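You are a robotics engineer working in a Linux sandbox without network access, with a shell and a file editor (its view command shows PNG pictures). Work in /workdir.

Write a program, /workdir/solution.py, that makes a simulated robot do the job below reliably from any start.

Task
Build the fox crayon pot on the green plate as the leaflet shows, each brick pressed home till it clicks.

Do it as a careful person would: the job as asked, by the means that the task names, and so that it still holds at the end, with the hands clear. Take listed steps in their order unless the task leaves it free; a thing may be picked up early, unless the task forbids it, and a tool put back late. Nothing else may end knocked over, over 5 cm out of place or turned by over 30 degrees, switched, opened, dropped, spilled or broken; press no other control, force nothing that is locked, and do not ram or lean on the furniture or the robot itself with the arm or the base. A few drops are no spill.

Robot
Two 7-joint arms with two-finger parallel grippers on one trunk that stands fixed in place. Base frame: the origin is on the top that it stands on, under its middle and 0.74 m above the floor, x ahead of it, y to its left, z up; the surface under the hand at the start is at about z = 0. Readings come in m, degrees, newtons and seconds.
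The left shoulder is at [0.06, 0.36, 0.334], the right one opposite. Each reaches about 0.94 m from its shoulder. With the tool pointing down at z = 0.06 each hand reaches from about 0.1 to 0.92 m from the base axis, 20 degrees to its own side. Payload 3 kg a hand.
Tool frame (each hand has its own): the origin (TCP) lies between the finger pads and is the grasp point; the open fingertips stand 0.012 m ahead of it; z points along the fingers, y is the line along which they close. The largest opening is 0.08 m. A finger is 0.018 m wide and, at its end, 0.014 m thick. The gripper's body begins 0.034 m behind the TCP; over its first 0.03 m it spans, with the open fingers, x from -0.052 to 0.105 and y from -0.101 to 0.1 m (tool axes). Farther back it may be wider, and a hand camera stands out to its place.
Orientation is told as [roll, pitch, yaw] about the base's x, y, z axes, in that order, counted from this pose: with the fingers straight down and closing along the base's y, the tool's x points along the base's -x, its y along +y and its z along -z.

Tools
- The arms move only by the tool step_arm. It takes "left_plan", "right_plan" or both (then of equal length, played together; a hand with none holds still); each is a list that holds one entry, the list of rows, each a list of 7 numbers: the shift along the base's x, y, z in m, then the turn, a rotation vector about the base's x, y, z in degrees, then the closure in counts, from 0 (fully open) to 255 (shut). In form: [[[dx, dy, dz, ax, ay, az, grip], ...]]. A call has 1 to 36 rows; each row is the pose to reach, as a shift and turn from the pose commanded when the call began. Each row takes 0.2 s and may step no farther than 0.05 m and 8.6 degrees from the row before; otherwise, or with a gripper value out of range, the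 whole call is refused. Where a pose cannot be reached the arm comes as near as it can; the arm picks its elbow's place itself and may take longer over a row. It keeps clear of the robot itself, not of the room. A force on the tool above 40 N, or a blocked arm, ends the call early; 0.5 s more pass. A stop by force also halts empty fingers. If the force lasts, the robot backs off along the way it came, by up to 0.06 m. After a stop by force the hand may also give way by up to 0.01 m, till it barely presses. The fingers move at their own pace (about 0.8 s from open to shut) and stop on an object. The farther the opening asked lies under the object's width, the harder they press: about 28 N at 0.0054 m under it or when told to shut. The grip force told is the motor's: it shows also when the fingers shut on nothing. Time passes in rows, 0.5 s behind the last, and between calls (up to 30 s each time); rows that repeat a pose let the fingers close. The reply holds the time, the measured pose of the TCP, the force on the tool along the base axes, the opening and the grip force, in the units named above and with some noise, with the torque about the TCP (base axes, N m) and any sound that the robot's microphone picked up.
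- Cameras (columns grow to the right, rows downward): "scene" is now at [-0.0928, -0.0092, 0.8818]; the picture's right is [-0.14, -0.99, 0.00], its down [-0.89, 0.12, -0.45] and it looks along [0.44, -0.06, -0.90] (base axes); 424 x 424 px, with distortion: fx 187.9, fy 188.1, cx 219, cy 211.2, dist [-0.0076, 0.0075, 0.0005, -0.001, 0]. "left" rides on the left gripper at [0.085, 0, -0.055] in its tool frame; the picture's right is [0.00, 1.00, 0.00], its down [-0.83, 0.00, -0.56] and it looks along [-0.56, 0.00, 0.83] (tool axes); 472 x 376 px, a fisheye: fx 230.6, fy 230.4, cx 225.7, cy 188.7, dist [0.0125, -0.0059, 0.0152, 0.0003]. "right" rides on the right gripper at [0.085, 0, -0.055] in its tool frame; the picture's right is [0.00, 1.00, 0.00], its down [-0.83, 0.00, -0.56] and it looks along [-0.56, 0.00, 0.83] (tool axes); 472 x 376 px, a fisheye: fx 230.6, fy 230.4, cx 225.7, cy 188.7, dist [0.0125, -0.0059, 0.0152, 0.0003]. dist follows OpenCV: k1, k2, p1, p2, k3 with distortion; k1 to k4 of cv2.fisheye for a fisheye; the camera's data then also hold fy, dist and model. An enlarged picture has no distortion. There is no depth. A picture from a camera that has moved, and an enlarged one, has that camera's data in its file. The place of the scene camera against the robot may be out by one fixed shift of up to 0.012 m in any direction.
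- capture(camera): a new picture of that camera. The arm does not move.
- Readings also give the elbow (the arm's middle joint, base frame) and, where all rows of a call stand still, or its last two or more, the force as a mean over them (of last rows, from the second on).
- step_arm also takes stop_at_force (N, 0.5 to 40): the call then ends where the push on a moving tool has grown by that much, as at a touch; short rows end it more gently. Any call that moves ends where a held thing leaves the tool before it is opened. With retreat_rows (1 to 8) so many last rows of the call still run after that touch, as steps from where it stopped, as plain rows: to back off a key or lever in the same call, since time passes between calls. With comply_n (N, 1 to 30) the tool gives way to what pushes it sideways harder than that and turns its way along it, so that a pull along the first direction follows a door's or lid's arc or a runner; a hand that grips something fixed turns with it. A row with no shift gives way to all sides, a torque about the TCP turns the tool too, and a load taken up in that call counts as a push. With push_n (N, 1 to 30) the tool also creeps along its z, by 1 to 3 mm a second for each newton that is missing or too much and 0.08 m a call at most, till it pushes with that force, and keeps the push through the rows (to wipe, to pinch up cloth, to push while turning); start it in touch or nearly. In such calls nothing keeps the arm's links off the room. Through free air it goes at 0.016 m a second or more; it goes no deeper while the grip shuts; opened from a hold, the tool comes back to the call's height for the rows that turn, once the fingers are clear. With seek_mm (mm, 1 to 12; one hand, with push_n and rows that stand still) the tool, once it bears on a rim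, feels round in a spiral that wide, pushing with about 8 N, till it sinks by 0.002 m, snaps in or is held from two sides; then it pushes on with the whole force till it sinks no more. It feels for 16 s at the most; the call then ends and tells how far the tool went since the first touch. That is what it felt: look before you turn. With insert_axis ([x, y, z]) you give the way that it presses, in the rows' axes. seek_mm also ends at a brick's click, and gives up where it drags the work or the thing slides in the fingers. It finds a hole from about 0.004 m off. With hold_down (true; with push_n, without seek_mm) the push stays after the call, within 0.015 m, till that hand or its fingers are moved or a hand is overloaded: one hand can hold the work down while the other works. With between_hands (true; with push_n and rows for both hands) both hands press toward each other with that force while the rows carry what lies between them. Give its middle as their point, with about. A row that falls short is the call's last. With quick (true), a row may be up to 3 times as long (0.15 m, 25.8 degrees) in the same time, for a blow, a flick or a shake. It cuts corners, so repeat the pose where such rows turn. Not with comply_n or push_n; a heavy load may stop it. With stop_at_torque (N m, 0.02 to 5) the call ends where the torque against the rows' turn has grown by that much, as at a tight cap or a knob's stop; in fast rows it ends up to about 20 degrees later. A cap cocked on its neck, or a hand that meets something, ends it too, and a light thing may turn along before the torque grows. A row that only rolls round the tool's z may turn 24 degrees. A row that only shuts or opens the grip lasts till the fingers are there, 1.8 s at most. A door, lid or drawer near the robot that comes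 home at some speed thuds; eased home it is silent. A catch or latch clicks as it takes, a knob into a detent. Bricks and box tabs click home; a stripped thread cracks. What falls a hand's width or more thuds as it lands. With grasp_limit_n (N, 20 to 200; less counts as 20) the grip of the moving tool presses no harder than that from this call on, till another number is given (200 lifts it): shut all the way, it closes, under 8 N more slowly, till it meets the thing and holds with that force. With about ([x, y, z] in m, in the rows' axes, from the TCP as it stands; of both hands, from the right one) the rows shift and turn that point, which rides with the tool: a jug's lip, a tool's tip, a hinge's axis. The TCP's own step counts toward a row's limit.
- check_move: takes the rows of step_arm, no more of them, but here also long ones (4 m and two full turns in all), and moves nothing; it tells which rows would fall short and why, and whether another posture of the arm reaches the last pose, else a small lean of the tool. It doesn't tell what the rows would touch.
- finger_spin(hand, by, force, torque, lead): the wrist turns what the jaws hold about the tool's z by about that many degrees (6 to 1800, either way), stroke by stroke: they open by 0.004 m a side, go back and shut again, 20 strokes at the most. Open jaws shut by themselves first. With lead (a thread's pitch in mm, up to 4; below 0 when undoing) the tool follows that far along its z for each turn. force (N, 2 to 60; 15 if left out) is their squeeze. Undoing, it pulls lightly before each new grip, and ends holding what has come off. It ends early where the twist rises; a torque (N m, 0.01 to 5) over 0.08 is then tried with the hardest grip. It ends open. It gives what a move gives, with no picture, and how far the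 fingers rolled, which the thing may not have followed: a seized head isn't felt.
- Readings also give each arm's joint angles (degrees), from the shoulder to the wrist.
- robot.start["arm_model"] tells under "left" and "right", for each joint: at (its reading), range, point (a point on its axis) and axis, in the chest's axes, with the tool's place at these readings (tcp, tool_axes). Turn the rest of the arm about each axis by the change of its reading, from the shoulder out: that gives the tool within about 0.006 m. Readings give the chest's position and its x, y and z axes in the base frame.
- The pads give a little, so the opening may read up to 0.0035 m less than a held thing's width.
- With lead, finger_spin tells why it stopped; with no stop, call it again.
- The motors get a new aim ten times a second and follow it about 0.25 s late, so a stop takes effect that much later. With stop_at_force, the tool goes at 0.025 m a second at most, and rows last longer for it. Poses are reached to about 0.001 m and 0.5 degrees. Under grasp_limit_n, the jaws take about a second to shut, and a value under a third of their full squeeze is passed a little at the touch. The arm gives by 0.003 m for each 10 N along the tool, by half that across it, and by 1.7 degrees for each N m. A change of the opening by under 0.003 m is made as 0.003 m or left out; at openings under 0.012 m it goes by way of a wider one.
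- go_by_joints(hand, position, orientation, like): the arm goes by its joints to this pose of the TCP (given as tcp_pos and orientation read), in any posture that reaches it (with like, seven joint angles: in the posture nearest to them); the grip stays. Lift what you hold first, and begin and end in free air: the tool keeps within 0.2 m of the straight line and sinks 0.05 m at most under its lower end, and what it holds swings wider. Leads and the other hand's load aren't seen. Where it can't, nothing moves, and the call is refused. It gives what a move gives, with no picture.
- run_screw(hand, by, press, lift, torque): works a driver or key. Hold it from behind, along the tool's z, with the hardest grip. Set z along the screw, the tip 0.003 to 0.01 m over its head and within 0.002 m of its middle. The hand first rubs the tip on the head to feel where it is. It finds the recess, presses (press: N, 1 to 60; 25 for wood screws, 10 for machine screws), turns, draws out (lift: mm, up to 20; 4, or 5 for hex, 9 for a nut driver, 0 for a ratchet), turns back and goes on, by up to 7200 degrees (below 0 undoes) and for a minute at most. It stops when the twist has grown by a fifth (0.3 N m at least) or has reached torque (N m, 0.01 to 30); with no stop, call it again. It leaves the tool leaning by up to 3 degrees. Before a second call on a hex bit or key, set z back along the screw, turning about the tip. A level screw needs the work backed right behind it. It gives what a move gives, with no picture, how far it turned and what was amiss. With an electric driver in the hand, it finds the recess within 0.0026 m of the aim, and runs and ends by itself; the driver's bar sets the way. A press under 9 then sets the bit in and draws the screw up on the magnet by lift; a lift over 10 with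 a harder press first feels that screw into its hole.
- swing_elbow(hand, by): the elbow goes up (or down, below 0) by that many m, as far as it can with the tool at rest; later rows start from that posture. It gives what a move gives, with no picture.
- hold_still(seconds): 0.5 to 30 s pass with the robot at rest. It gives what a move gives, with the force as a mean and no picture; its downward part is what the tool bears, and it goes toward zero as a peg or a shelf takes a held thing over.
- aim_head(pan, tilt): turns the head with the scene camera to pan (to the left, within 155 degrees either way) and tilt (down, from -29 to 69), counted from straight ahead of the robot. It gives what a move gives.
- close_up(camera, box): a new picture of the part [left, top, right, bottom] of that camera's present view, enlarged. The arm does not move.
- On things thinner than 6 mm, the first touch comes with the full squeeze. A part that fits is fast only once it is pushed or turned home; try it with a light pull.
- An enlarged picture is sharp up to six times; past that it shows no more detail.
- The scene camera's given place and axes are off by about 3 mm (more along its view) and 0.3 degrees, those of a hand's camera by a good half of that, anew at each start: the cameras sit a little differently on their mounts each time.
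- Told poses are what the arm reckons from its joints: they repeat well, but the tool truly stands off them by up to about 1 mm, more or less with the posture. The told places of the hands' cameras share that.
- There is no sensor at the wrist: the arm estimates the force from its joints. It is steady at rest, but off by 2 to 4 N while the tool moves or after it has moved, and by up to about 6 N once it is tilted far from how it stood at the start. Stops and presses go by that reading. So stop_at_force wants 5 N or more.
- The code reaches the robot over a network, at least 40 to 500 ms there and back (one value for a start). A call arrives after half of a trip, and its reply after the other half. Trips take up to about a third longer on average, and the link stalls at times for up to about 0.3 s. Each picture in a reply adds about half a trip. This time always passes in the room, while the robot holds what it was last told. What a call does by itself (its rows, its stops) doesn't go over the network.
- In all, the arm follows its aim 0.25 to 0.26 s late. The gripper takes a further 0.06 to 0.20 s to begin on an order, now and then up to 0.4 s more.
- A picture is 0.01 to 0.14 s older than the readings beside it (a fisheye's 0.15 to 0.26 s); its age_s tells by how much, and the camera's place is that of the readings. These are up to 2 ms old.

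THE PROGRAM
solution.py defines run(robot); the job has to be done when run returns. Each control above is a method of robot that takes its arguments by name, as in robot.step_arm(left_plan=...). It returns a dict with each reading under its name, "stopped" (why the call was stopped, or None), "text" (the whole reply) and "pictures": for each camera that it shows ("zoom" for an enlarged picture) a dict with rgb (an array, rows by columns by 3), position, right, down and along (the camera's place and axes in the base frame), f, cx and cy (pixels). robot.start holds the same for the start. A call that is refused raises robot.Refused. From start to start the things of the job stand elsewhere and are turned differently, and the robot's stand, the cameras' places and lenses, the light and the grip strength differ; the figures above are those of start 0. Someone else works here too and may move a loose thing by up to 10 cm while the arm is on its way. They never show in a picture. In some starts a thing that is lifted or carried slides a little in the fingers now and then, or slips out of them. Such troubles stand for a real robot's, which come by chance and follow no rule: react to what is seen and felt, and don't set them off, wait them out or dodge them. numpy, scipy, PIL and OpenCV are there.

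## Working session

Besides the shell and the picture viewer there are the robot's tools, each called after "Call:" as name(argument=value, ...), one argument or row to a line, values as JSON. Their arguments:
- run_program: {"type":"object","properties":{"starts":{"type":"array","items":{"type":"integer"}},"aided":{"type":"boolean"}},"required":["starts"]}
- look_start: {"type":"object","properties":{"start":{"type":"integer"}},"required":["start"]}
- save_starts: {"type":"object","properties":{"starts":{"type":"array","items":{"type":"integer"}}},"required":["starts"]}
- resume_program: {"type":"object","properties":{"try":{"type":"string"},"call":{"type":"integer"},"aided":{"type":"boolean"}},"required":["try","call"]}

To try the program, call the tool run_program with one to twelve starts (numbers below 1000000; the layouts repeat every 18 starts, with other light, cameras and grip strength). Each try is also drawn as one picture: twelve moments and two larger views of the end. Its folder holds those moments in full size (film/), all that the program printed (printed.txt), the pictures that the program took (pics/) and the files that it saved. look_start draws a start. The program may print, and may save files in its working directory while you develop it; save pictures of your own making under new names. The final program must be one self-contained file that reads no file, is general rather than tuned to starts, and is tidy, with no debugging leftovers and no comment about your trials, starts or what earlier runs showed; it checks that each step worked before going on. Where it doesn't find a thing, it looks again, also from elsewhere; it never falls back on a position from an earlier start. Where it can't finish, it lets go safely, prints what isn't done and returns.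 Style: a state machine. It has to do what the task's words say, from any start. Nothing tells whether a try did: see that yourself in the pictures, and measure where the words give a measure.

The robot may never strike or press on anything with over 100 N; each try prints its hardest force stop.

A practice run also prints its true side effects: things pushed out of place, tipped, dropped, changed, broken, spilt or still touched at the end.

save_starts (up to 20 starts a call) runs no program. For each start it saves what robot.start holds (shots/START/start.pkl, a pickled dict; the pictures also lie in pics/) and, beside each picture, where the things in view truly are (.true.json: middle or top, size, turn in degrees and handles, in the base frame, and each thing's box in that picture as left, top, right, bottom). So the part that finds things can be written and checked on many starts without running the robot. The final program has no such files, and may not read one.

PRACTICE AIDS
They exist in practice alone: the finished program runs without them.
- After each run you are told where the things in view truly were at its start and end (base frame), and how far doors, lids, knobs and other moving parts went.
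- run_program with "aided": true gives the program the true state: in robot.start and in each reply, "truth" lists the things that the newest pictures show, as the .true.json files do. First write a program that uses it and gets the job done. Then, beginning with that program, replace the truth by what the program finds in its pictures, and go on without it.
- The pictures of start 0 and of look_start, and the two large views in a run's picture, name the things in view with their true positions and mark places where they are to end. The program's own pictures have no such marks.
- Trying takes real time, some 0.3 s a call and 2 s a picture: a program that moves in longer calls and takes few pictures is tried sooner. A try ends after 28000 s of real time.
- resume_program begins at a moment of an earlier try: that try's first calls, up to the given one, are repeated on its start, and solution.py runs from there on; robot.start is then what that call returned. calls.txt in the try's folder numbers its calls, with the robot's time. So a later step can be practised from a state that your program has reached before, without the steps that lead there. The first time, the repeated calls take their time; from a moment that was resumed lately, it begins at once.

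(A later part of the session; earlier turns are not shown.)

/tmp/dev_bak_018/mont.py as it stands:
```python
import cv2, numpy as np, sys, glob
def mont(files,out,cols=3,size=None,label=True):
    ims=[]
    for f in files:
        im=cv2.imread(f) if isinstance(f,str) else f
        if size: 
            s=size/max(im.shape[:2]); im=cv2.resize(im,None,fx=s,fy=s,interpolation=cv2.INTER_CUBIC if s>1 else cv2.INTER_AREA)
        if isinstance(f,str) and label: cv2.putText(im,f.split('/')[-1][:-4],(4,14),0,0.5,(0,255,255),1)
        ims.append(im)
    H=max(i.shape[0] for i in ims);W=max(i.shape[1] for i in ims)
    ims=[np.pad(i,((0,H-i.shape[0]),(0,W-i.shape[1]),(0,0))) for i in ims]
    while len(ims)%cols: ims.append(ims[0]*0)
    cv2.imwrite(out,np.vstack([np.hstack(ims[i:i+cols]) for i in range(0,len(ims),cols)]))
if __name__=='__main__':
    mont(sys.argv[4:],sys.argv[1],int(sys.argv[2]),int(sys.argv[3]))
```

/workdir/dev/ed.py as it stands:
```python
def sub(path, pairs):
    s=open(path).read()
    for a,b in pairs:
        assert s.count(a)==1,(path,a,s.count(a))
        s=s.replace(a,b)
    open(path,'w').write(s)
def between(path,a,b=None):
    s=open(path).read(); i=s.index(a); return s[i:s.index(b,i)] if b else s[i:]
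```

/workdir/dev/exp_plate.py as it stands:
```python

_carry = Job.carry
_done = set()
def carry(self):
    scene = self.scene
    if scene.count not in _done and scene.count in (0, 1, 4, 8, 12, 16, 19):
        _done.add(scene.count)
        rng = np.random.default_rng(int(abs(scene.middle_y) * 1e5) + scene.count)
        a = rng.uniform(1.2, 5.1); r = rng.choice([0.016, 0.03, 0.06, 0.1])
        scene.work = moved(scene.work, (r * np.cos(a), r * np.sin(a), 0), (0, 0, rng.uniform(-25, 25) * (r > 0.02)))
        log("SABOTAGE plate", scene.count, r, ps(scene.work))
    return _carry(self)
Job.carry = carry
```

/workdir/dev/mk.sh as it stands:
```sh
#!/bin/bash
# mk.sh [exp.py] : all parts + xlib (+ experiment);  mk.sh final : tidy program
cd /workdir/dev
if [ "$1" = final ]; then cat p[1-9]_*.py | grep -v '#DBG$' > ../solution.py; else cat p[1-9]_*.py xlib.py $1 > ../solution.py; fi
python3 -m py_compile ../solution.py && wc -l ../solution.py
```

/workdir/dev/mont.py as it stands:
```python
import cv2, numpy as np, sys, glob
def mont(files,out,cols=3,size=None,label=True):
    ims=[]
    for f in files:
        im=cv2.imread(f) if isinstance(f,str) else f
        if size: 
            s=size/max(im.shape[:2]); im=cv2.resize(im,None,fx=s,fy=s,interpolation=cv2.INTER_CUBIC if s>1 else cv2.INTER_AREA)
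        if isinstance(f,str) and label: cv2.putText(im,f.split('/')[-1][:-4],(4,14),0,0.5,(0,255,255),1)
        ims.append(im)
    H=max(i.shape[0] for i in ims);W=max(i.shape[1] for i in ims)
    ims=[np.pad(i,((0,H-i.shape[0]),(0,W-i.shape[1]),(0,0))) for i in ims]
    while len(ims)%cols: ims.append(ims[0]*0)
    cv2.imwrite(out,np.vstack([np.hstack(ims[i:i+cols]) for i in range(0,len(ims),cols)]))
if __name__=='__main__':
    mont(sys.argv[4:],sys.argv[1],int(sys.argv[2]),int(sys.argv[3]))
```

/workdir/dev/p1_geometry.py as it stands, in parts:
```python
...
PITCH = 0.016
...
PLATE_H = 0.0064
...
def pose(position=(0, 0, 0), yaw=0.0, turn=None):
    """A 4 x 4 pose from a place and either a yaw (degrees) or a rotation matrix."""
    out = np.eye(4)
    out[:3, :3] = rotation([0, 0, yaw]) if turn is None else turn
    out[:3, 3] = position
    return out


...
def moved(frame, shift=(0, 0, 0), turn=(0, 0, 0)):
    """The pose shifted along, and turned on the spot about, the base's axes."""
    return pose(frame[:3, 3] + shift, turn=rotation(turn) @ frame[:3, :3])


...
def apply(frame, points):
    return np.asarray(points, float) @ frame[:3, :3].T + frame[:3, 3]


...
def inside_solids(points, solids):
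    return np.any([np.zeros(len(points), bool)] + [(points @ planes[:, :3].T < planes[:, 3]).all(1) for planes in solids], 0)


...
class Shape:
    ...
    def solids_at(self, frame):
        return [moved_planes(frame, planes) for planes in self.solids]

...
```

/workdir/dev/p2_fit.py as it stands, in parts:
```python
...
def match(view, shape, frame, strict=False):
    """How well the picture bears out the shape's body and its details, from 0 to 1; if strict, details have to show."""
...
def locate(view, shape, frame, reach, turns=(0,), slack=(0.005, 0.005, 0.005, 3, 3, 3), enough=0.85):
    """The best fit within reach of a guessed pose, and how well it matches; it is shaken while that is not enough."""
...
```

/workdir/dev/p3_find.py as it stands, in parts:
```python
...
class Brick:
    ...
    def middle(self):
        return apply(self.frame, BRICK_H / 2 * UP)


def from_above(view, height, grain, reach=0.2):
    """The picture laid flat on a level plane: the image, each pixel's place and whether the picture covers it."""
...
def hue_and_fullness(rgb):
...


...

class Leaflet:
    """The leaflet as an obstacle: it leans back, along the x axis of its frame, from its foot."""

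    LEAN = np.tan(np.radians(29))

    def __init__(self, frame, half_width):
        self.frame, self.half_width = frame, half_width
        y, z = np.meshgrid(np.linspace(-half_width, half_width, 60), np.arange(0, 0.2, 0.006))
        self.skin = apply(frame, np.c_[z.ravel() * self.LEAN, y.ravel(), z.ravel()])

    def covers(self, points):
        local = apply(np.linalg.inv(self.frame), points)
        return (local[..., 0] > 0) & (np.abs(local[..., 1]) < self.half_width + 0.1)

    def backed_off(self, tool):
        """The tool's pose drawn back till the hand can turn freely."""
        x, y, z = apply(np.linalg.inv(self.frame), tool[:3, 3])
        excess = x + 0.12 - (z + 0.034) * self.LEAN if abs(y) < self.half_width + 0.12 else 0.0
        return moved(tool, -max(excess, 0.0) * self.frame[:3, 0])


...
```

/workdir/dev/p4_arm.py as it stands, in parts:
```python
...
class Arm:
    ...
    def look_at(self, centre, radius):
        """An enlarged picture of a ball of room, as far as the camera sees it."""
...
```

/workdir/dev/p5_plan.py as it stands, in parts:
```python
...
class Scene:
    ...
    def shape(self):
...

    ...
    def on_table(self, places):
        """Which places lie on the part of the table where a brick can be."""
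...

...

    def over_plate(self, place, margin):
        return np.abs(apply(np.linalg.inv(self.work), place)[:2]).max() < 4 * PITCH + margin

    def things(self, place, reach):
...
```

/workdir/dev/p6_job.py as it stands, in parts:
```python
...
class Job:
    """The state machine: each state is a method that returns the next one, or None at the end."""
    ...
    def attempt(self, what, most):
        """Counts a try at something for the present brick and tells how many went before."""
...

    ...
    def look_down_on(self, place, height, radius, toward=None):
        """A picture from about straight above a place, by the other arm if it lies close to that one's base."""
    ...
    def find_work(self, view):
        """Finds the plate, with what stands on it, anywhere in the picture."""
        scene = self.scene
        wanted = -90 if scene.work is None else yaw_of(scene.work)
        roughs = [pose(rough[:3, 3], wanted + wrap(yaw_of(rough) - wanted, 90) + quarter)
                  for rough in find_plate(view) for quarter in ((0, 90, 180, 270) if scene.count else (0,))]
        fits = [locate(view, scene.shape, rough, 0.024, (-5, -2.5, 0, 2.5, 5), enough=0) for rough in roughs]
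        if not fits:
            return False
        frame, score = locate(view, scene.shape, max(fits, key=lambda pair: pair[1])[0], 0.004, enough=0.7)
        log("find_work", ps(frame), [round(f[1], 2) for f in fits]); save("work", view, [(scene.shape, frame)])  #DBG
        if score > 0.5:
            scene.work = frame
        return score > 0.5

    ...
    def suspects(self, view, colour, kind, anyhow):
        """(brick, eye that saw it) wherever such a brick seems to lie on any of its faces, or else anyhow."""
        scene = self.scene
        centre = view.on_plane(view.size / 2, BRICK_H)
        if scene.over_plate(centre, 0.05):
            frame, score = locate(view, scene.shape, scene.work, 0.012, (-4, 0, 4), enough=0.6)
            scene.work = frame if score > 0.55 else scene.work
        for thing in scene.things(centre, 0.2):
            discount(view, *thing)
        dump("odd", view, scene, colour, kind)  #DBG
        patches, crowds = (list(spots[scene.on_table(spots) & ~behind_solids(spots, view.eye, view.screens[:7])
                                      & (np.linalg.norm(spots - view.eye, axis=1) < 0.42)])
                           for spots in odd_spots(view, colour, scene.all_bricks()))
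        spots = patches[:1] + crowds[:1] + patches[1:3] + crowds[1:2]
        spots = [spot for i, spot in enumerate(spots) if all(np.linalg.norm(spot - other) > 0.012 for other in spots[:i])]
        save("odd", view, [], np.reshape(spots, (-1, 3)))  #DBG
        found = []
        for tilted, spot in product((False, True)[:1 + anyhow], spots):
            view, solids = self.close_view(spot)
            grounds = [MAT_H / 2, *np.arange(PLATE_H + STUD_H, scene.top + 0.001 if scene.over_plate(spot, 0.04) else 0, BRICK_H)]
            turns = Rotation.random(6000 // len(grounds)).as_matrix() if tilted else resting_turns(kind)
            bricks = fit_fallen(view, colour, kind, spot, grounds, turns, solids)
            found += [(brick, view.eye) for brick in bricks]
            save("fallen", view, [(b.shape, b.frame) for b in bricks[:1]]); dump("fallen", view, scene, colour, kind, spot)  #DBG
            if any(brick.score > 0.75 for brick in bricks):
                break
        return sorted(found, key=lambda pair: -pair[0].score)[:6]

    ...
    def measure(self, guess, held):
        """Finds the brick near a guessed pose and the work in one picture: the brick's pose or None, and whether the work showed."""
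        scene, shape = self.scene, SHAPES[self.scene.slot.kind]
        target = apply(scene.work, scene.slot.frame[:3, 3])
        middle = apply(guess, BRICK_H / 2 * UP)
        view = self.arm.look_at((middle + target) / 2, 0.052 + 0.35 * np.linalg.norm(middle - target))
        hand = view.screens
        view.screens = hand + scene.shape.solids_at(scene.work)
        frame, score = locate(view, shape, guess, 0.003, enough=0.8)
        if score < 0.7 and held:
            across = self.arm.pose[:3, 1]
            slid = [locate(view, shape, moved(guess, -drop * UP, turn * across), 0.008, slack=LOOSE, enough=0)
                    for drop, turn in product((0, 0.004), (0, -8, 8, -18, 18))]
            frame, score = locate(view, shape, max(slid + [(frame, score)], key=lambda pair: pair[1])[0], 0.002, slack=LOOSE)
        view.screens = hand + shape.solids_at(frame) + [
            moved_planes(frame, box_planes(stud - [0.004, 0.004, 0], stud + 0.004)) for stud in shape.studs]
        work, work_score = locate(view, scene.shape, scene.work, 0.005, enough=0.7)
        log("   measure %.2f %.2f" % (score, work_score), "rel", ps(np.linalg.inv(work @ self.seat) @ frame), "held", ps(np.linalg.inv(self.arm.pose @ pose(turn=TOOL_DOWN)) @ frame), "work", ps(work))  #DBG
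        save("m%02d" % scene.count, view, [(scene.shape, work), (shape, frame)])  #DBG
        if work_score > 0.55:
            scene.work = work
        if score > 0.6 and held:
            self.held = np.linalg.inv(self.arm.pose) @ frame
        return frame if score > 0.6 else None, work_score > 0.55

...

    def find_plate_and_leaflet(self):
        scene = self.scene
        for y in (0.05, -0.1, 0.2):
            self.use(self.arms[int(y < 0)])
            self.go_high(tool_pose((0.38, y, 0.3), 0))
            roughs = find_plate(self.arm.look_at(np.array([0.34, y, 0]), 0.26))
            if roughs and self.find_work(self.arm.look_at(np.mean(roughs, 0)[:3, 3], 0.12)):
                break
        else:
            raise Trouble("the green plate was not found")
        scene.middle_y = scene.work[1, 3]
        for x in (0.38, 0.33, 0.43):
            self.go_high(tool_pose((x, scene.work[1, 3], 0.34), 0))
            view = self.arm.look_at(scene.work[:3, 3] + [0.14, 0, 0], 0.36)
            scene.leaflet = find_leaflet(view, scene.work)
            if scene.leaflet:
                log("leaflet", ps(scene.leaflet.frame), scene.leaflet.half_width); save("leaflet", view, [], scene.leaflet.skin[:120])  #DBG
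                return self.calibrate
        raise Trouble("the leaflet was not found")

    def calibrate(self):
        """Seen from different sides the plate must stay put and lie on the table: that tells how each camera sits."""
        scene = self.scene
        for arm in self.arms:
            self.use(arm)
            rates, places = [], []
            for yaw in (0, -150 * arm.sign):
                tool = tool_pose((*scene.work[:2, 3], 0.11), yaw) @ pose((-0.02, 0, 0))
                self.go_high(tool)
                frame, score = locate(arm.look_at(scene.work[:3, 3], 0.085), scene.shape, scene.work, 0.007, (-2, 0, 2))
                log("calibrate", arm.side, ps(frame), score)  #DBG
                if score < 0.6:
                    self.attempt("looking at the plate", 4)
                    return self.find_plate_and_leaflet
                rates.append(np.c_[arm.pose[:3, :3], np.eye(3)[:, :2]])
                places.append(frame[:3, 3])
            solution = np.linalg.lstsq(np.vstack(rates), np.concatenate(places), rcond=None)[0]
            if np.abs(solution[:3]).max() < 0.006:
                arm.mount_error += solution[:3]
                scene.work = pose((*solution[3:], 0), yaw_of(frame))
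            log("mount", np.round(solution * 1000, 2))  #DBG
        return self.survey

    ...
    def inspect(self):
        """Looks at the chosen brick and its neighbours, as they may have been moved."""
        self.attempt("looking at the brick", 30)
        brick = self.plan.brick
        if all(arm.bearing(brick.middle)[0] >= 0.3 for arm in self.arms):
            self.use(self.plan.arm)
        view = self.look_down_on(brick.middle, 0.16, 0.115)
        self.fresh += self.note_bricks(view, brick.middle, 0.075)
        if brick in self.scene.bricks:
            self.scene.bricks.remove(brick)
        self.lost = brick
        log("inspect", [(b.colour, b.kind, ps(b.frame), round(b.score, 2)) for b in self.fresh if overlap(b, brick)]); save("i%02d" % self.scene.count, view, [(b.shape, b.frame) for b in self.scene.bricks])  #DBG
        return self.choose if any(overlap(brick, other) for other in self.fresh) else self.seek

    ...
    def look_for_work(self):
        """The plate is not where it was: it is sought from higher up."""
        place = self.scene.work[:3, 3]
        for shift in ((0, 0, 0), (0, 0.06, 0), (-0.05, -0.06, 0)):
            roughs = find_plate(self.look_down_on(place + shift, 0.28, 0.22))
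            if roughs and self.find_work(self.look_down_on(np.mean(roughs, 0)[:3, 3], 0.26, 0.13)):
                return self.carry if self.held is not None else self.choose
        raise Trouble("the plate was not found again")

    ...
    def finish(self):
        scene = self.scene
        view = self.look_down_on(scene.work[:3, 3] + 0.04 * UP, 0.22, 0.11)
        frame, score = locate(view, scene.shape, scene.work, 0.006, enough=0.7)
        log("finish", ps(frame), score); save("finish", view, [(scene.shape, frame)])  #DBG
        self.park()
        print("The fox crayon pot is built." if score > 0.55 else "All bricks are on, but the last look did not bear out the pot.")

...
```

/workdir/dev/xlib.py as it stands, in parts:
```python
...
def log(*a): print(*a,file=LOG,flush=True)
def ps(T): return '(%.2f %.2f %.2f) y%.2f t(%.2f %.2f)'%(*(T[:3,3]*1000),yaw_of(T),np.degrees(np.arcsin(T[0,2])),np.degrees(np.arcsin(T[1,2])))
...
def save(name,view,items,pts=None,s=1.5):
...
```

Call:
run_program(
  starts=[18,1,7],
)

```text
start 18: the program ran to its end; ended at 463 s after 300 calls; force stops 0; side effects: none; picture: runs/025_start18/film.png
truly, at the start (base frame, m): green base plate middle [0.398, -0.04, 0.005], turned -22.0 degrees; white two-by-four brick middle [0.319, -0.213, 0.018], turned 89.0 degrees; white two-by-two brick middle [0.454, -0.401, 0.018], turned -50.0 degrees; white two-by-two brick middle [0.176, -0.168, 0.012], turned -101.0 degrees; orange two-by-two brick middle [0.371, -0.302, 0.018], turned -151.0 degrees; orange two-by-four brick middle [0.461, -0.258, 0.018], turned 88.0 degrees; orange two-by-four brick middle [0.305, 0.172, 0.018], turned 92.0 degrees; orange two-by-four brick middle [0.242, -0.423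, 0.018], turned 109.0 degrees; orange two-by-four brick middle [0.24, 0.287, 0.018], turned 13.0 degrees; orange two-by-four brick middle [0.222, 0.209, 0.018], turned -43.0 degrees; orange two-by-four brick middle [0.263, -0.329, 0.018], turned -27.0 degrees; black round brick middle [0.378, 0.343, 0.018], turned -86.0 degrees; orange two-by-two brick middle [0.45, 0.173, 0.018], turned -34.0 degrees; orange two-by-four brick middle [0.381, 0.117, 0.018], turned -8.0 degrees; orange two-by-four brick middle [0.38, 0.203, 0.018], turned 93.0 degrees; orange two-by-two brick middle [0.346, -0.428, 0.018], turned 178.0 degrees
truly, at the end (base frame, m): green base plate middle [0.399, -0.039, 0.005], turned -22.0 degrees; white two-by-four brick middle [0.354, -0.021, 0.018], turned 158.0 degrees; white two-by-two brick middle [0.221, -0.008, 0.012], turned -91.0 degrees; white two-by-two brick middle [0.176, -0.168, 0.012], turned -101.0 degrees; orange two-by-two brick middle [0.371, -0.302, 0.018], turned -151.0 degrees; orange two-by-four brick middle [0.461, -0.258, 0.018], turned 88.0 degrees; orange two-by-four brick middle [0.305, 0.172, 0.018], turned 92.0 degrees; orange two-by-four brick middle [0.242, -0.423, 0.018], turned 109.0 degrees; orange two-by-four brick middle [0.24, 0.287, 0.018], turned 13.0 degrees; orange two-by-four brick middle [0.222, 0.209, 0.018], turned -43.0 degrees; orange two-by-four brick middle [0.263, -0.329, 0.018], turned -27.0 degrees; black round brick middle [0.378, 0.343, 0.018], turned -86.0 degrees; orange two-by-two brick middle [0.45, 0.173, 0.018], turned -34.0 degrees; orange two-by-four brick middle [0.381, 0.117, 0.018], turned -8.0 degrees; orange two-by-four brick middle [0.38, 0.203, 0.018], turned 93.0 degrees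; orange two-by-two brick middle [0.346, -0.428, 0.018], turned 178.0 degrees
Stopped: carrying the brick to the plate did not work in 20 tries. Not done: step 3: white square brick at studs (2, 3), and the 18 bricks after it.

start 1: the program ran to its end; ended at 1136 s after 717 calls; force stops 0; side effects: none; picture: runs/025_start1/film.png
truly, at the start (base frame, m): green base plate middle [0.278, 0.03, 0.005], turned 120.0 degrees; white two-by-four brick middle [0.353, -0.171, 0.018], turned 63.0 degrees; white two-by-two brick middle [0.472, -0.199, 0.018], turned -114.0 degrees; white two-by-two brick middle [0.169, -0.236, 0.012], turned -150.0 degrees; orange two-by-two brick middle [0.46, -0.362, 0.018], turned -63.0 degrees; orange two-by-four brick middle [0.443, -0.13, 0.018], turned 133.0 degrees; orange two-by-four brick middle [0.295, 0.185, 0.018], turned 103.0 degrees; orange two-by-four brick middle [0.348, -0.28, 0.018], turned 116.0 degrees; orange two-by-four brick middle [0.453, 0.221, 0.018], turned -84.0 degrees; orange two-by-four brick middle [0.224, 0.212, 0.018], turned 173.0 degrees; orange two-by-four brick middle [0.471, -0.277, 0.018], turned -92.0 degrees; black round brick middle [0.468, 0.348, 0.018], turned -161.0 degrees; orange two-by-two brick middle [0.287, 0.354, 0.018], turned -114.0 degrees; orange two-by-four brick middle [0.262, 0.416, 0.018], turned -174.0 degrees; orange two-by-four brick middle [0.373, 0.259, 0.018], turned 90.0 degrees; orange two-by-two brick middle [0.261, -0.363, 0.018], turned 15.0 degrees
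truly, at the end (base frame, m): green base plate middle [0.284, 0.029, 0.005], turned 119.0 degrees; white two-by-four brick middle [0.256, 0.013, 0.018], turned 29.0 degrees; white two-by-two brick middle [0.255, 0.049, 0.018], turned 29.0 degrees; white two-by-two brick middle [0.285, -0.007, 0.018], turned -61.0 degrees; orange two-by-two brick middle [0.283, 0.065, 0.018], turned -61.0 degrees; orange two-by-four brick middle [0.299, 0.001, 0.037], turned 29.0 degrees; orange two-by-four brick middle [0.327, 0.016, 0.018], turned 29.0 degrees; orange two-by-four brick middle [0.262, 0.035, 0.037], turned 119.0 degrees; orange two-by-four brick middle [0.327, 0.016, 0.057], turned -151.0 degrees; orange two-by-four brick middle [0.297, 0.072, 0.037], turned 29.0 degrees; orange two-by-four brick middle [0.334, 0.038, 0.037], turned -61.0 degrees; black round brick middle [0.242, 0.006, 0.037], turned 119.0 degrees; orange two-by-two brick middle [0.283, 0.064, 0.057], turned 29.0 degrees; orange two-by-four brick middle [0.318, 0.066, 0.057], turned 119.0 degrees; orange two-by-four brick middle [0.318, 0.066, 0.018], turned 119.0 degrees; orange two-by-two brick middle [0.27, 0.021, 0.057], turned -151.0 degrees
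The fox crayon pot is built.

start 7: the program ran to its end; ended at 676 s after 527 calls; force stops 0; side effects: none; picture: runs/025_start7/film.png
truly, at the start (base frame, m): green base plate middle [0.362, 0.021, 0.005], turned 111.0 degrees; white two-by-four brick middle [0.319, -0.194, 0.018], turned 146.0 degrees; white two-by-two brick middle [0.307, -0.285, 0.018], turned 8.0 degrees; white two-by-two brick middle [0.174, -0.148, 0.012], turned 107.0 degrees; orange two-by-two brick middle [0.389, -0.146, 0.018], turned 85.0 degrees; orange two-by-four brick middle [0.438, -0.215, 0.018], turned 86.0 degrees; orange two-by-four brick middle [0.343, 0.277, 0.018], turned 125.0 degrees; orange two-by-four brick middle [0.453, -0.369, 0.018], turned -71.0 degrees; orange two-by-four brick middle [0.439, 0.26, 0.018], turned -160.0 degrees; orange two-by-four brick middle [0.251, 0.303, 0.018], turned -114.0 degrees; orange two-by-four brick middle [0.378, -0.322, 0.018], turned -74.0 degrees; black round brick middle [0.394, 0.404, 0.018], turned 18.0 degrees; orange two-by-two brick middle [0.253, 0.216, 0.018], turned 15.0 degrees; orange two-by-four brick middle [0.319, 0.381, 0.018], turned -91.0 degrees; orange two-by-four brick middle [0.404, 0.164, 0.018], turned 110.0 degrees; orange two-by-two brick middle [0.218, -0.33, 0.018], turned 3.0 degrees
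truly, at the end (base frame, m): green base plate middle [0.364, 0.023, 0.005], turned 109.0 degrees; white two-by-four brick middle [0.334, 0.012, 0.018], turned 19.0 degrees; white two-by-two brick middle [0.338, 0.047, 0.018], turned 109.0 degrees; white two-by-two brick middle [0.359, -0.013, 0.018], turned 109.0 degrees; orange two-by-two brick middle [0.368, 0.058, 0.018], turned 19.0 degrees; orange two-by-four brick middle [0.404, 0.054, 0.018], turned 109.0 degrees; orange two-by-four brick middle [0.344, 0.032, 0.037], turned 109.0 degrees; orange two-by-four brick middle [0.453, -0.369, 0.018], turned -71.0 degrees; orange two-by-four brick middle [0.383, 0.063, 0.037], turned 19.0 degrees; orange two-by-four brick middle [0.251, 0.303, 0.018], turned -114.0 degrees; orange two-by-four brick middle [0.375, -0.008, 0.037], turned -161.0 degrees; black round brick middle [0.394, 0.404, 0.018], turned 18.0 degrees; orange two-by-two brick middle [0.253, 0.216, 0.018], turned 15.0 degrees; orange two-by-four brick middle [0.319, 0.381, 0.018], turned -91.0 degrees; orange two-by-four brick middle [0.405, 0.003, 0.018], turned 19.0 degrees; orange two-by-two brick middle [0.218, -0.33, 0.018], turned 3.0 degrees
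Stopped: finding the brick did not work in 3 tries. Not done: step 6: orange long brick at studs (5, 7), and the 10 bricks after it.
```

```bash
cd /workdir/runs; sed -n '/SABOTAGE plate 1 /,$p' 025_start18/log.txt | grep -v joints | cut -c1-190 | head -22; echo; sed -n '/SABOTAGE plate 8 /,$p' 025_start7/log.txt | grep -v joints | cut -c1-190 | head -50; grep -E 'SABOT|find_work|finish' 025_start1/log.txt | cut -c1-120
```

```text
SABOTAGE plate 1 0.06 (327.48 -14.63 0.43) y-97.40 t(0.15 -0.02)
   measure 0.87 0.16 rel (4.07 6.80 33.18) y0.23 t(1.43 0.57) held (0.22 0.57 -20.62) y0.08 t(-0.17 -0.42) work (332.29 -16.93 1.15) y-97.57 t(0.85 -1.93)
> look_for_work 189s
find_work (427.96 -52.36 -0.01) y-112.31 t(0.49 0.08) [np.float64(0.53), np.float64(0.46), np.float64(0.47), np.float64(0.4)]
> carry 202s
   measure 0.87 0.42 rel (1.28 0.01 35.61) y0.05 t(0.06 -0.52) held (0.24 0.66 -20.48) y0.21 t(-0.11 -0.29) work (428.32 -52.25 0.51) y-112.43 t(-0.12 0.30)
> look_for_work 210s
find_work (413.42 -46.46 0.06) y-112.41 t(-0.21 0.39) [np.float64(0.59), np.float64(0.5), np.float64(0.51), np.float64(0.49)]
> carry 221s
   measure 0.89 0.53 rel (0.71 0.33 35.12) y-0.00 t(0.25 0.52) held (0.27 0.44 -20.41) y0.28 t(-0.05 -0.29) work (413.85 -45.99 0.51) y-112.41 t(-0.00 0.22)
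> look_for_work 228s
find_work (413.35 -46.31 -0.00) y-112.35 t(0.25 0.14) [np.float64(0.6), np.float64(0.53), np.float64(0.51), np.float64(0.45)]
> carry 240s
   measure 0.90 0.51 rel (0.52 0.32 34.68) y0.06 t(0.04 -0.22) held (0.24 0.36 -20.28) y0.28 t(-0.06 -0.31) work (413.71 -46.07 0.45) y-112.38 t(0.06 0.19)
> look_for_work 248s
find_work (413.27 -46.08 0.24) y-112.37 t(0.03 0.27) [np.float64(0.59), np.float64(0.47), np.float64(0.51), np.float64(0.45)]
> carry 260s
   measure 0.89 0.53 rel (1.00 0.75 35.06) y-0.11 t(-0.14 -0.03) held (0.12 0.29 -20.56) y0.25 t(-0.04 -0.27) work (413.70 -46.05 0.48) y-112.34 t(0.11 0.17)
> look_for_work 269s
find_work (413.38 -46.22 0.31) y-112.41 t(-0.25 0.43) [np.float64(0.61), np.float64(0.51), np.float64(0.51), np.float64(0.51)]
> carry 280s
   measure 0.89 0.53 rel (1.45 1.14 34.99) y0.02 t(-0.23 0.33) held (-0.03 0.16 -20.72) y0.26 t(-0.12 -0.16) work (413.77 -46.26 0.31) y-112.36 t(0.07 0.19)

SABOTAGE plate 8 0.1 (290.13 -44.33 0.35) y-92.84 t(-0.12 -0.04)
       462.9 left [0.389, 0.1406, 0.0798] miss 0.0 F [-1.0, 0.0, -1.0] w 0.0  stopped in row 17 (left hand): the held thing left the tool; the commanded pose is now the measured one 
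> slipped 545s
LOST (388.93 140.69 59.60) y-69.10 t(0.20 -0.24)
> seek 547s
> choose 556s
> inspect 556s
inspect [('orange', 'long', '(382.93 63.89 5.81) y19.86 t(-0.33 -0.43)', np.float64(0.86)), ('orange', 'long', '(415.65 22.19 2.87) y109.89 t(-1.49 1.61)', np.float64(0.75))]
> choose 564s
> grasp 568s
grasp left MOVES orange square hold (0.00 0.00 20.20) y-90.00 t(0.00 0.00) w 31.7 open 47.7 stretch 0.341 wind -67
   close (338.52 48.00 26.34) y-70.05 t(-0.74 -0.04) 0.82 [1.2 0.8 1.7]
       488.2 left [0.3388, 0.0481, 0.061] miss 0.0 F [-1.2, -0.2, 1.0] w 0.048  stopped in row 4 (left hand): the force on the tool changed by as much as was asked; the commanded pose now li
> choose 576s
> inspect 577s
inspect [('orange', 'square', '(338.13 47.28 25.08) y-69.29 t(-1.48 -0.42)', np.float64(0.81))]
> choose 589s
> inspect 589s
inspect [('orange', 'long', '(397.64 157.78 5.09) y122.60 t(-1.87 -1.08)', np.float64(0.85))]
> choose 598s
> grasp 599s
grasp left builds orange long hold (0.00 0.00 20.20) y180.00 t(0.00 0.00) w 31.7 open 47.7 stretch 0.319 wind 19
   close (397.42 157.25 5.64) y122.44 t(-0.19 0.28) 0.91 [-0.2 -0.5  0.6]
> carry 606s
   measure 0.90 0.11 rel (2.02 6.30 30.25) y1.03 t(-2.21 1.36) held (0.33 -0.42 -20.17) y179.87 t(0.18 0.24) work (286.60 -47.88 3.42) y-94.04 t(1.61 -1.83)
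> look_for_work 614s
find_work (363.38 23.20 -0.14) y-70.19 t(0.03 -0.15) [np.float64(0.87), np.float64(0.52), np.float64(0.57), np.float64(0.49)]
> carry 629s
   measure 0.90 0.81 rel (1.77 -0.24 33.21) y0.11 t(-0.13 0.15) held (0.02 -0.45 -19.94) y179.87 t(0.28 0.32) work (363.69 23.02 0.17) y-70.14 t(-0.02 -0.09)
> enter 636s
   measure 0.92 0.80 rel (1.00 0.03 7.45) y0.29 t(0.03 0.24) held (-0.20 -0.21 -19.87) y179.93 t(0.08 0.26) work (363.74 22.98 0.16) y-70.16 t(-0.07 -0.13)
       543.3 left [0.3828, 0.0636, 0.049] miss 2.8 F [-1.3, 0.4, 5.3] w 0.0305   
   measure 0.93 0.82 rel (-0.26 0.06 3.10) y-0.03 t(-0.04 -0.25) held (-0.18 -0.27 -19.93) y179.97 t(0.21 0.23) work (363.78 23.11 0.29) y-70.31 t(-0.04 -0.09)
> press 644s
       546.3 left [0.3837, 0.0634, 0.0456] miss 1.8 F [0.9, -1.4, 3.9] w 0.0305 click  
> verify 652s
   measure 0.94 0.84 rel (-0.19 0.07 -0.10) y0.05 t(0.06 -0.17) held (0.18 -0.27 -48.68) y179.94 t(0.01 0.21) work (364.05 23.03 0.03) y-70.52 t(0.04 -0.02)
DONE step 6: orange long brick at studs (2, 6) clicked 549.3
> choose 653s
> survey 654s
survey [('blackround', 1), ('blueround', 2), ('brownslope', 2), ('orangelong', 4), ('orangesquare', 4), ('whiteround', 1)]
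    orange long (251.38 302.32 5.46) y66.10 t(0.09 -0.06) 0.94 [[0.94, 0.0, 0.0, 0.1, 0.0], [0.57, 0.0, 0.0, 0.11, 0.07], [0.94, 0.0, 0.0, 0.1, 0.0], [0.55, 0.0, 0.0, 0.12, 0.07]]
    orange long (454.69 -368.42 4.36) y109.04 t(-0.65 -0.08) 0.90 [[0.97, 0.0, 0.0, 0.04, 0.0], [0.96, 0.0, 0.0, 0.05, 0.0]]
    orange long (319.53 378.85 3.52) y89.60 t(-1.00 2.30) 0.88 [[1.0, 0.0, 0.0, 0.04, 0.0], [1.0, 0.0, 0.0, 0.04, 0.0]]
    orange long (403.59 53.98 5.78) y109.89 t(-0.23 -0.30) 0.82 [[0.91, 0.0, 0.04, 0.14, 0.0], [0.93, 0.0, 0.01, 0.12, 0.0], [0.99, 0.0, 0.0, 0.06, 0.0]]
    orange square (338.67 47.07 24.94) y-69.98 t(-0.70 -0.51) 0.90 [[0.99, 0.0, 0.0, 0.03, 0.0], [1.0, 0.0, 0.0, 0.0, 0.0], [1.0, 0.0, 0.0, 0.0, 0.0], [0.89, 0.0, 0.02, 0.3, 0.0]]
    orange square (217.96 -329.56 3.54) y2.88 t(0.10 -0.44) 0.89 [[0.94, 0.0, 0.0, 0.07, 0.0], [0.94, 0.0, 0.0, 0.06, 0.0]]
    black round (395.48 403.50 3.15) y18.25 t(-0.82 -0.05) 0.85 [[0.0, 0.0, 0.99, 0.0, 0.0], [0.0, 0.0, 0.99, 0.0, 0.0]]
    white round (253.29 -280.32 4.93) y1.65 t(-0.03 -0.90) 0.85 [[0.0, 0.0, 0.0, 0.0, 0.98], [0.0, 0.0, 0.0, 0.0, 0.98], [0.0, 0.0, 0.0, 0.0, 1.0]]
    brown slope (450.38 334.83 3.33) y109.15 t(0.06 -0.41) 0.89 [[0.0, 0.0, 0.69, 0.98, 0.0], [0.0, 0.0, 0.39, 1.0, 0.0], [0.0, 0.0, 0.66, 0.98, 0.0]]
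find_work (277.45 30.98 -0.96) y-59.74 t(-0.44 0.18) [np.float64(0.86)]
SABOTAGE plate 0 0.016 (280.78 13.89 0.00) y-60.00 t(0.00 0.00)
find_work (278.48 29.58 0.26) y-59.79 t(-0.19 0.25) [np.float64(0.85)]
SABOTAGE plate 1 0.03 (249.28 37.91 0.45) y-76.29 t(0.02 0.29)
find_work (277.06 30.06 -0.18) y-60.18 t(0.16 0.00) [np.float64(0.91), np.float64(0.72), np.float64(0.71), np.float64(0.
SABOTAGE plate 4 0.06 (228.18 -0.18 -0.14) y-70.06 t(0.05 -0.10)
find_work (279.79 31.81 0.45) y-59.70 t(0.02 0.18) [np.float64(0.8), np.float64(0.52), np.float64(0.65), np.float64(0.56
SABOTAGE plate 8 0.03 (250.70 27.95 -0.13) y-37.84 t(0.19 0.14)
find_work (281.39 29.58 0.15) y-60.21 t(-0.14 0.09) [np.float64(0.75), np.float64(0.45), np.float64(0.52), np.float64(0.
SABOTAGE plate 12 0.1 (193.44 -10.60 0.32) y-70.49 t(0.03 0.12)
find_work (284.76 30.68 -0.04) y-60.42 t(-0.10 0.03) [np.float64(0.72), np.float64(0.48), np.float64(0.51), np.float64(0
SABOTAGE plate 16 0.03 (287.01 58.48 0.26) y-61.99 t(0.12 0.23)
find_work (284.74 28.75 0.16) y-60.52 t(-0.14 -0.09) [np.float64(0.72), np.float64(0.54), np.float64(0.54), np.float64(0
SABOTAGE plate 19 0.06 (269.26 86.35 0.06) y-80.98 t(-0.16 0.13)
find_work (283.17 28.76 0.03) y-61.08 t(0.10 -0.07) [np.float64(0.81), np.float64(0.57), np.float64(0.41), np.float64(0.
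> finish 1365s
finish (283.29 28.50 -0.23) y-61.26 t(0.18 0.03) 0.8117875259688042
```

```bash
cd /workdir/runs; python3 ../dev/mont.py /tmp/m.png 3 480 $(ls 025_start18/*work.jpg | sed -n '2,4p'); for r in 018_start20 018_start6 020_start19 024_start21 024_start5 025_start1; do grep -h ' measure' $r/log.txt | awk '{print $3}' | sort -n | awk '{a[NR]=$1} END{print a[1],a[2],a[3],a[int(NR*.05)+1],a[int(NR*.2)],a[int(NR/2)],NR}'; done
```

```text
[0.228, [0.4313, 0.74 0.75 0.78 0.82 85
[0.2693, [0.2694, [0.3824, 0.75 0.79 0.83 89
[0.3081, 0.72 0.75 0.75 0.78 0.82 77
[0.4159, 0.77 0.79 0.79 0.83 0.86 71
0.74 0.76 0.81 0.81 0.82 0.85 51
0.14 0.17 0.18 0.26 0.70 0.80 98
```

View /tmp/m.png

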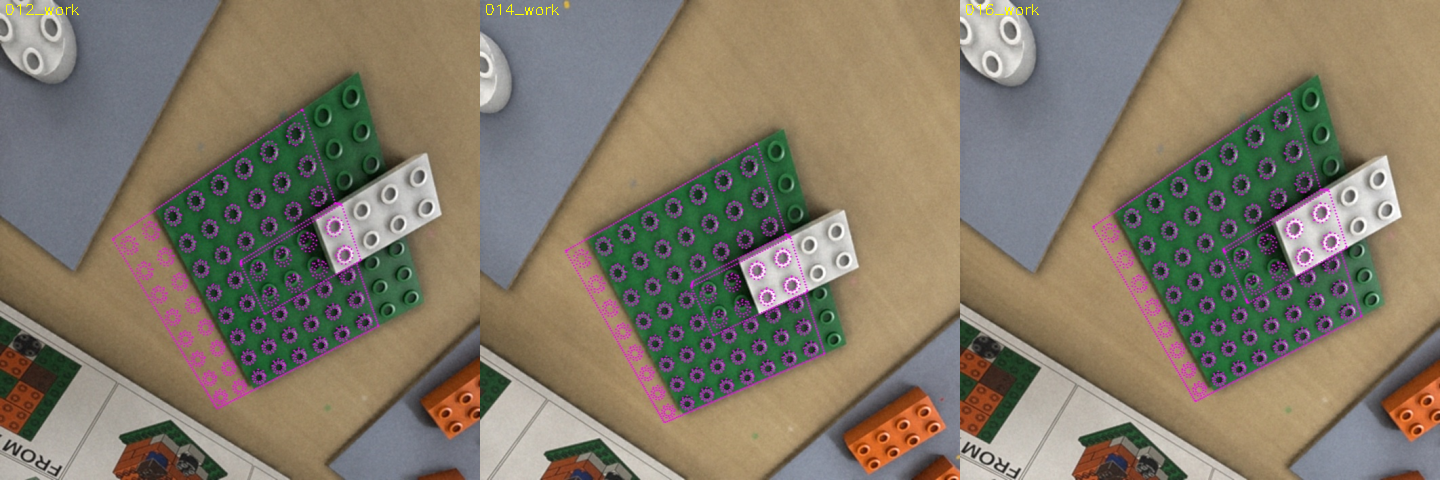

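```bash
cd /workdir/dev; python3 - <<'E'
from ed import *
sub('p3_find.py',[(between('p3_find.py','def find_plate','class Leaflet'),
'''def green_patches(view):
    """The patches of green, largest first, each as its places (2 mm apart) at the height of the plate."""
    image, places, covered = from_above(view, PLATE_H, 0.002, 0.35)
    hue, fullness, _ = hue_and_fullness(cv2.blur(image, (3, 3)))
    green = ((np.abs(hue - 130) < 40) & (fullness > 0.35) & covered).astype(np.uint8)
    green = cv2.morphologyEx(green, cv2.MORPH_OPEN, np.ones((2, 2), np.uint8))
    labels = cv2.connectedComponents(cv2.dilate(green, np.ones((5, 5), np.uint8)))[1] * green
    sizes = np.bincount(labels.ravel())
    return [places[labels == label] for label in np.argsort(-sizes) if label and sizes[label] > 25]


def find_plate(view):
    """The rough poses (up to quarter turns) that the plate may have, by the green that shows of it."""
    plate = np.zeros((0, 2), np.float32)
    for patch in green_patches(view):
        larger = np.vstack([plate, 1000 * patch[:, :2].astype(np.float32)])
        if max(cv2.minAreaRect(larger)[1]) < (142 if len(plate) else 170):
            plate = larger
    if len(plate) < 200:
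        return []
    centre, sides, yaw = cv2.minAreaRect(plate)
    hidden = [(0,) if side > 105 else (side - 128, 128 - side) for side in sides]
    return [pose((centre[0] / 1000, centre[1] / 1000, 0), yaw) @ pose((x / 2000, y / 2000, 0)) for x, y in product(*hidden)]


def locate_work(view, shape, frame, reach, turns=(0,), enough=0.7):
    """Locates the work, and makes sure that the fit is not a row of studs out."""
    frame, score = locate(view, shape, frame, reach, turns, enough=enough)
    for _ in range(3):
        rivals = [frame @ pose(PITCH * np.array(step)) for step in ((1, 0, 0), (-1, 0, 0), (0, 1, 0), (0, -1, 0))]
        scores = [match(view, shape, rival) for rival in rivals]
        if max(scores) < score + 0.02:
            break
        log("   ALIAS %.2f" % score, np.round(scores, 2))  #DBG
        frame, score = locate(view, shape, rivals[np.argmax(scores)], 0.002, enough=0)
    return frame, score


''')])
sub('p5_plan.py',[('''    def over_plate(self, place, margin):
        return np.abs(apply(np.linalg.inv(self.work), place)[:2]).max() < 4 * PITCH + margin
''','''    def over_plate(self, places, margin):
        return np.abs(apply(np.linalg.inv(self.work), places)[..., :2]).max(-1) < 4 * PITCH + margin

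    def plate_has_moved(self, view):
        """Whether the picture shows much green where the plate is not thought to be."""
        return sum((self.on_table(patch) & ~self.over_plate(patch, 0.012)).sum() for patch in green_patches(view)) > 150

    def put_work(self, frame):
        """Takes the work to stand elsewhere, and forgets the bricks in it that passed for loose ones."""
        self.work = frame
        solids = self.shape.solids_at(frame)
        self.bricks = [brick for brick in self.bricks if not inside_solids(brick.middle[None], solids)[0]]
''')])
sub('p6_job.py',[
("fits = [locate(view, scene.shape, rough, 0.024,","fits = [locate_work(view, scene.shape, rough, 0.024,"),
("frame, score = locate(view, scene.shape, max(fits, key=lambda pair: pair[1])[0], 0.004, enough=0.7)","frame, score = locate_work(view, scene.shape, max(fits, key=lambda pair: pair[1])[0], 0.004)"),
('''        if score > 0.5:
            scene.work = frame
''','''        if score > 0.5:
            scene.put_work(frame)
'''),
("frame, score = locate(view, scene.shape, scene.work, 0.012, (-4, 0, 4), enough=0.6)","frame, score = locate_work(view, scene.shape, scene.work, 0.012, (-4, 0, 4), enough=0.6)"),
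("work, work_score = locate(view, scene.shape, scene.work, 0.005, enough=0.7)","work, work_score = locate_work(view, scene.shape, scene.work, 0.005)"),
("frame, score = locate(arm.look_at(scene.work[:3, 3], 0.085), scene.shape, scene.work, 0.007, (-2, 0, 2))","frame, score = locate_work(arm.look_at(scene.work[:3, 3], 0.085), scene.shape, scene.work, 0.007, (-2, 0, 2), 0.85)"),
("frame, score = locate(view, scene.shape, scene.work, 0.006, enough=0.7)","frame, score = locate_work(view, scene.shape, scene.work, 0.006)"),
('''        view = self.look_down_on(brick.middle, 0.16, 0.115)
''','''        view = self.look_down_on(brick.middle, 0.16, 0.115)
        if self.scene.plate_has_moved(view) and not self.tries[self.scene.count, "finding the plate"]:
            log("   PLATE MOVED"); save("green", view, [])  #DBG
            return self.look_for_work
'''),
('''        place = self.scene.work[:3, 3]
        for shift in''','''        self.attempt("finding the plate", 6)
        place = self.scene.work[:3, 3]
        for shift in'''),
])
sub('exp_plate.py',[("Job.carry = carry","""Job.carry = carry
_inspect = Job.inspect
def inspect(self):
    scene = self.scene
    if scene.count not in _done and scene.count in (2, 6, 10, 14):
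        _done.add(scene.count)
        rng = np.random.default_rng(int(abs(scene.middle_y) * 1e5) + scene.count)
        a = rng.uniform(2.2, 4.1); r = rng.choice([0.016, 0.03, 0.06, 0.1])
        scene.work = moved(scene.work, (r * np.cos(a), r * np.sin(a), 0))
        log("SABOTAGE plate early", scene.count, r, ps(scene.work))
    return _inspect(self)
Job.inspect = inspect
"""),("a = rng.uniform(1.2, 5.1); r = rng.choice([0.016, 0.03, 0.06, 0.1])\n        scene.work = moved(scene.work, (r * np.cos(a), r * np.sin(a), 0), (0, 0, rng.uniform(-25, 25) * (r > 0.02)))","r = rng.integers(-2, 3, 2) * PITCH * (1 + (scene.count > 10))\n        scene.work = scene.work @ pose((*r, 0)); scene.work[0, 3] = min(scene.work[0, 3], 0.42)")])
E
./mk.sh exp_plate.py
```

```text
2017 ../solution.py
```

Call:
run_program(
  starts=[18,7,22],
)

```text
start 18: the program ran to its end; ended at 1205 s after 710 calls; force stops 0; side effects: none; picture: runs/026_start18/film.png
truly, at the start (base frame, m): green base plate middle [0.398, -0.04, 0.005], turned -22.0 degrees; white two-by-four brick middle [0.319, -0.213, 0.018], turned 89.0 degrees; white two-by-two brick middle [0.454, -0.401, 0.018], turned -50.0 degrees; white two-by-two brick middle [0.176, -0.168, 0.012], turned -101.0 degrees; orange two-by-two brick middle [0.371, -0.302, 0.018], turned -151.0 degrees; orange two-by-four brick middle [0.461, -0.258, 0.018], turned 88.0 degrees; orange two-by-four brick middle [0.305, 0.172, 0.018], turned 92.0 degrees; orange two-by-four brick middle [0.242, -0.423, 0.018], turned 109.0 degrees; orange two-by-four brick middle [0.24, 0.287, 0.018], turned 13.0 degrees; orange two-by-four brick middle [0.222, 0.209, 0.018], turned -43.0 degrees; orange two-by-four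 brick middle [0.263, -0.329, 0.018], turned -27.0 degrees; black round brick middle [0.378, 0.343, 0.018], turned -86.0 degrees; orange two-by-two brick middle [0.45, 0.173, 0.018], turned -34.0 degrees; orange two-by-four brick middle [0.381, 0.117, 0.018], turned -8.0 degrees; orange two-by-four brick middle [0.38, 0.203, 0.018], turned 93.0 degrees; orange two-by-two brick middle [0.346, -0.428, 0.018], turned 178.0 degrees
truly, at the end (base frame, m): green base plate middle [0.409, -0.045, 0.005], turned -22.0 degrees; white two-by-four brick middle [0.38, -0.034, 0.018], turned 159.0 degrees; white two-by-two brick middle [0.406, -0.01, 0.018], turned -22.0 degrees; white two-by-two brick middle [0.383, -0.069, 0.018], turned -112.0 degrees; orange two-by-two brick middle [0.436, -0.022, 0.057], turned -21.0 degrees; orange two-by-four brick middle [0.4, -0.025, 0.037], turned 68.0 degrees; orange two-by-four brick middle [0.46, -0.048, 0.018], turned 68.0 degrees; orange two-by-four brick middle [0.46, -0.048, 0.057], turned -112.0 degrees; orange two-by-four brick middle [0.427, -0.087, 0.057], turned -22.0 degrees; orange two-by-four brick middle [0.451, -0.027, 0.037], turned -22.0 degrees; orange two-by-four brick middle [0.448, -0.078, 0.037], turned 68.0 degrees; black round brick middle [0.365, -0.028, 0.037], turned -21.0 degrees; orange two-by-two brick middle [0.436, -0.022, 0.018], turned -21.0 degrees; orange two-by-four brick middle [0.427, -0.087, 0.018], turned -22.0 degrees; orange two-by-four brick middle [0.398, -0.075, 0.037], turned 159.0 degrees; orange two-by-two brick middle [0.395, -0.04, 0.057], turned -112.0 degrees
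The fox crayon pot is built.

start 7: the program ran to its end; ended at 1043 s after 717 calls; force stops 0; side effects: none; picture: runs/026_start7/film.png
truly, at the start (base frame, m): green base plate middle [0.362, 0.021, 0.005], turned 111.0 degrees; white two-by-four brick middle [0.319, -0.194, 0.018], turned 146.0 degrees; white two-by-two brick middle [0.307, -0.285, 0.018], turned 8.0 degrees; white two-by-two brick middle [0.174, -0.148, 0.012], turned 107.0 degrees; orange two-by-two brick middle [0.389, -0.146, 0.018], turned 85.0 degrees; orange two-by-four brick middle [0.438, -0.215, 0.018], turned 86.0 degrees; orange two-by-four brick middle [0.343, 0.277, 0.018], turned 125.0 degrees; orange two-by-four brick middle [0.453, -0.369, 0.018], turned -71.0 degrees; orange two-by-four brick middle [0.439, 0.26, 0.018], turned -160.0 degrees; orange two-by-four brick middle [0.251, 0.303, 0.018], turned -114.0 degrees; orange two-by-four brick middle [0.378, -0.322, 0.018], turned -74.0 degrees; black round brick middle [0.394, 0.404, 0.018], turned 18.0 degrees; orange two-by-two brick middle [0.253, 0.216, 0.018], turned 15.0 degrees; orange two-by-four brick middle [0.319, 0.381, 0.018], turned -91.0 degrees; orange two-by-four brick middle [0.404, 0.164, 0.018], turned 110.0 degrees; orange two-by-two brick middle [0.218, -0.33, 0.018], turned 3.0 degrees
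truly, at the end (base frame, m): green base plate middle [0.374, 0.026, 0.005], turned 110.0 degrees; white two-by-four brick middle [0.344, 0.015, 0.018], turned 20.0 degrees; white two-by-two brick middle [0.37, -0.009, 0.018], turned 110.0 degrees; white two-by-two brick middle [0.348, 0.051, 0.018], turned -160.0 degrees; orange two-by-two brick middle [0.378, 0.062, 0.018], turned 20.0 degrees; orange two-by-four brick middle [0.414, 0.058, 0.018], turned 110.0 degrees; orange two-by-four brick middle [0.354, 0.036, 0.037], turned 110.0 degrees; orange two-by-four brick middle [0.425, 0.028, 0.037], turned -70.0 degrees; orange two-by-four brick middle [0.393, 0.067, 0.037], turned 20.0 degrees; orange two-by-four brick middle [0.414, 0.058, 0.057], turned -70.0 degrees; orange two-by-four brick middle [0.385, -0.004, 0.037], turned -160.0 degrees; black round brick middle [0.329, 0.01, 0.037], turned -70.0 degrees; orange two-by-two brick middle [0.378, 0.062, 0.057], turned -160.0 degrees; orange two-by-four brick middle [0.415, 0.007, 0.057], turned -160.0 degrees; orange two-by-four brick middle [0.415, 0.007, 0.018], turned 20.0 degrees; orange two-by-two brick middle [0.359, 0.021, 0.057], turned 110.0 degrees
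The fox crayon pot is built.

start 22: the program ran to its end; ended at 944 s after 670 calls; force stops 0; side effects: none; picture: runs/026_start22/film.png
truly, at the start (base frame, m): green base plate middle [0.39, -0.009, 0.005], turned 179.0 degrees; white two-by-four brick middle [0.317, -0.215, 0.018], turned 90.0 degrees; white two-by-two brick middle [0.411, -0.225, 0.018], turned 88.0 degrees; white two-by-two brick middle [0.241, -0.133, 0.015], turned 12.0 degrees; orange two-by-two brick middle [0.407, -0.172, 0.018], turned 152.0 degrees; orange two-by-four brick middle [0.345, -0.39, 0.018], turned -155.0 degrees; orange two-by-four brick middle [0.472, 0.239, 0.018], turned -128.0 degrees; orange two-by-four brick middle [0.448, -0.314, 0.018], turned 167.0 degrees; orange two-by-four brick middle [0.256, 0.265, 0.018], turned 92.0 degrees; orange two-by-four brick middle [0.239, 0.164, 0.018], turned -119.0 degrees; orange two-by-four brick middle [0.318, -0.31, 0.018], turned -89.0 degrees; black round brick middle [0.311, 0.125, 0.018], turned 136.0 degrees; orange two-by-two brick middle [0.327, 0.197, 0.018], turned -15.0 degrees; orange two-by-four brick middle [0.315, 0.33, 0.018], turned -88.0 degrees; orange two-by-four brick middle [0.394, 0.115, 0.018], turned -65.0 degrees; orange two-by-two brick middle [0.43, -0.395, 0.018], turned -84.0 degrees
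truly, at the end (base frame, m): green base plate middle [0.402, -0.01, 0.005], turned 179.0 degrees; white two-by-four brick middle [0.37, -0.01, 0.018], turned 179.0 degrees; white two-by-two brick middle [0.386, -0.042, 0.018], turned 89.0 degrees; white two-by-two brick middle [0.386, 0.022, 0.018], turned -1.0 degrees; orange two-by-two brick middle [0.418, 0.022, 0.018], turned -91.0 degrees; orange two-by-four brick middle [0.386, 0.006, 0.037], turned -91.0 degrees; orange two-by-four brick middle [0.434, -0.042, 0.057], turned 179.0 degrees; orange two-by-four brick middle [0.45, 0.005, 0.018], turned -91.0 degrees; orange two-by-four brick middle [0.45, 0.005, 0.057], turned 89.0 degrees; orange two-by-four brick middle [0.402, -0.042, 0.037], turned -1.0 degrees; orange two-by-four brick middle [0.434, 0.022, 0.037], turned -1.0 degrees; black round brick middle [0.354, -0.01, 0.037], turned 0.0 degrees; orange two-by-two brick middle [0.418, 0.022, 0.057], turned 89.0 degrees; orange two-by-four brick middle [0.45, -0.027, 0.037], turned -91.0 degrees; orange two-by-four brick middle [0.434, -0.042, 0.018], turned 179.0 degrees; orange two-by-two brick middle [0.386, -0.01, 0.057], turned -1.0 degrees
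The fox crayon pot is built.
```

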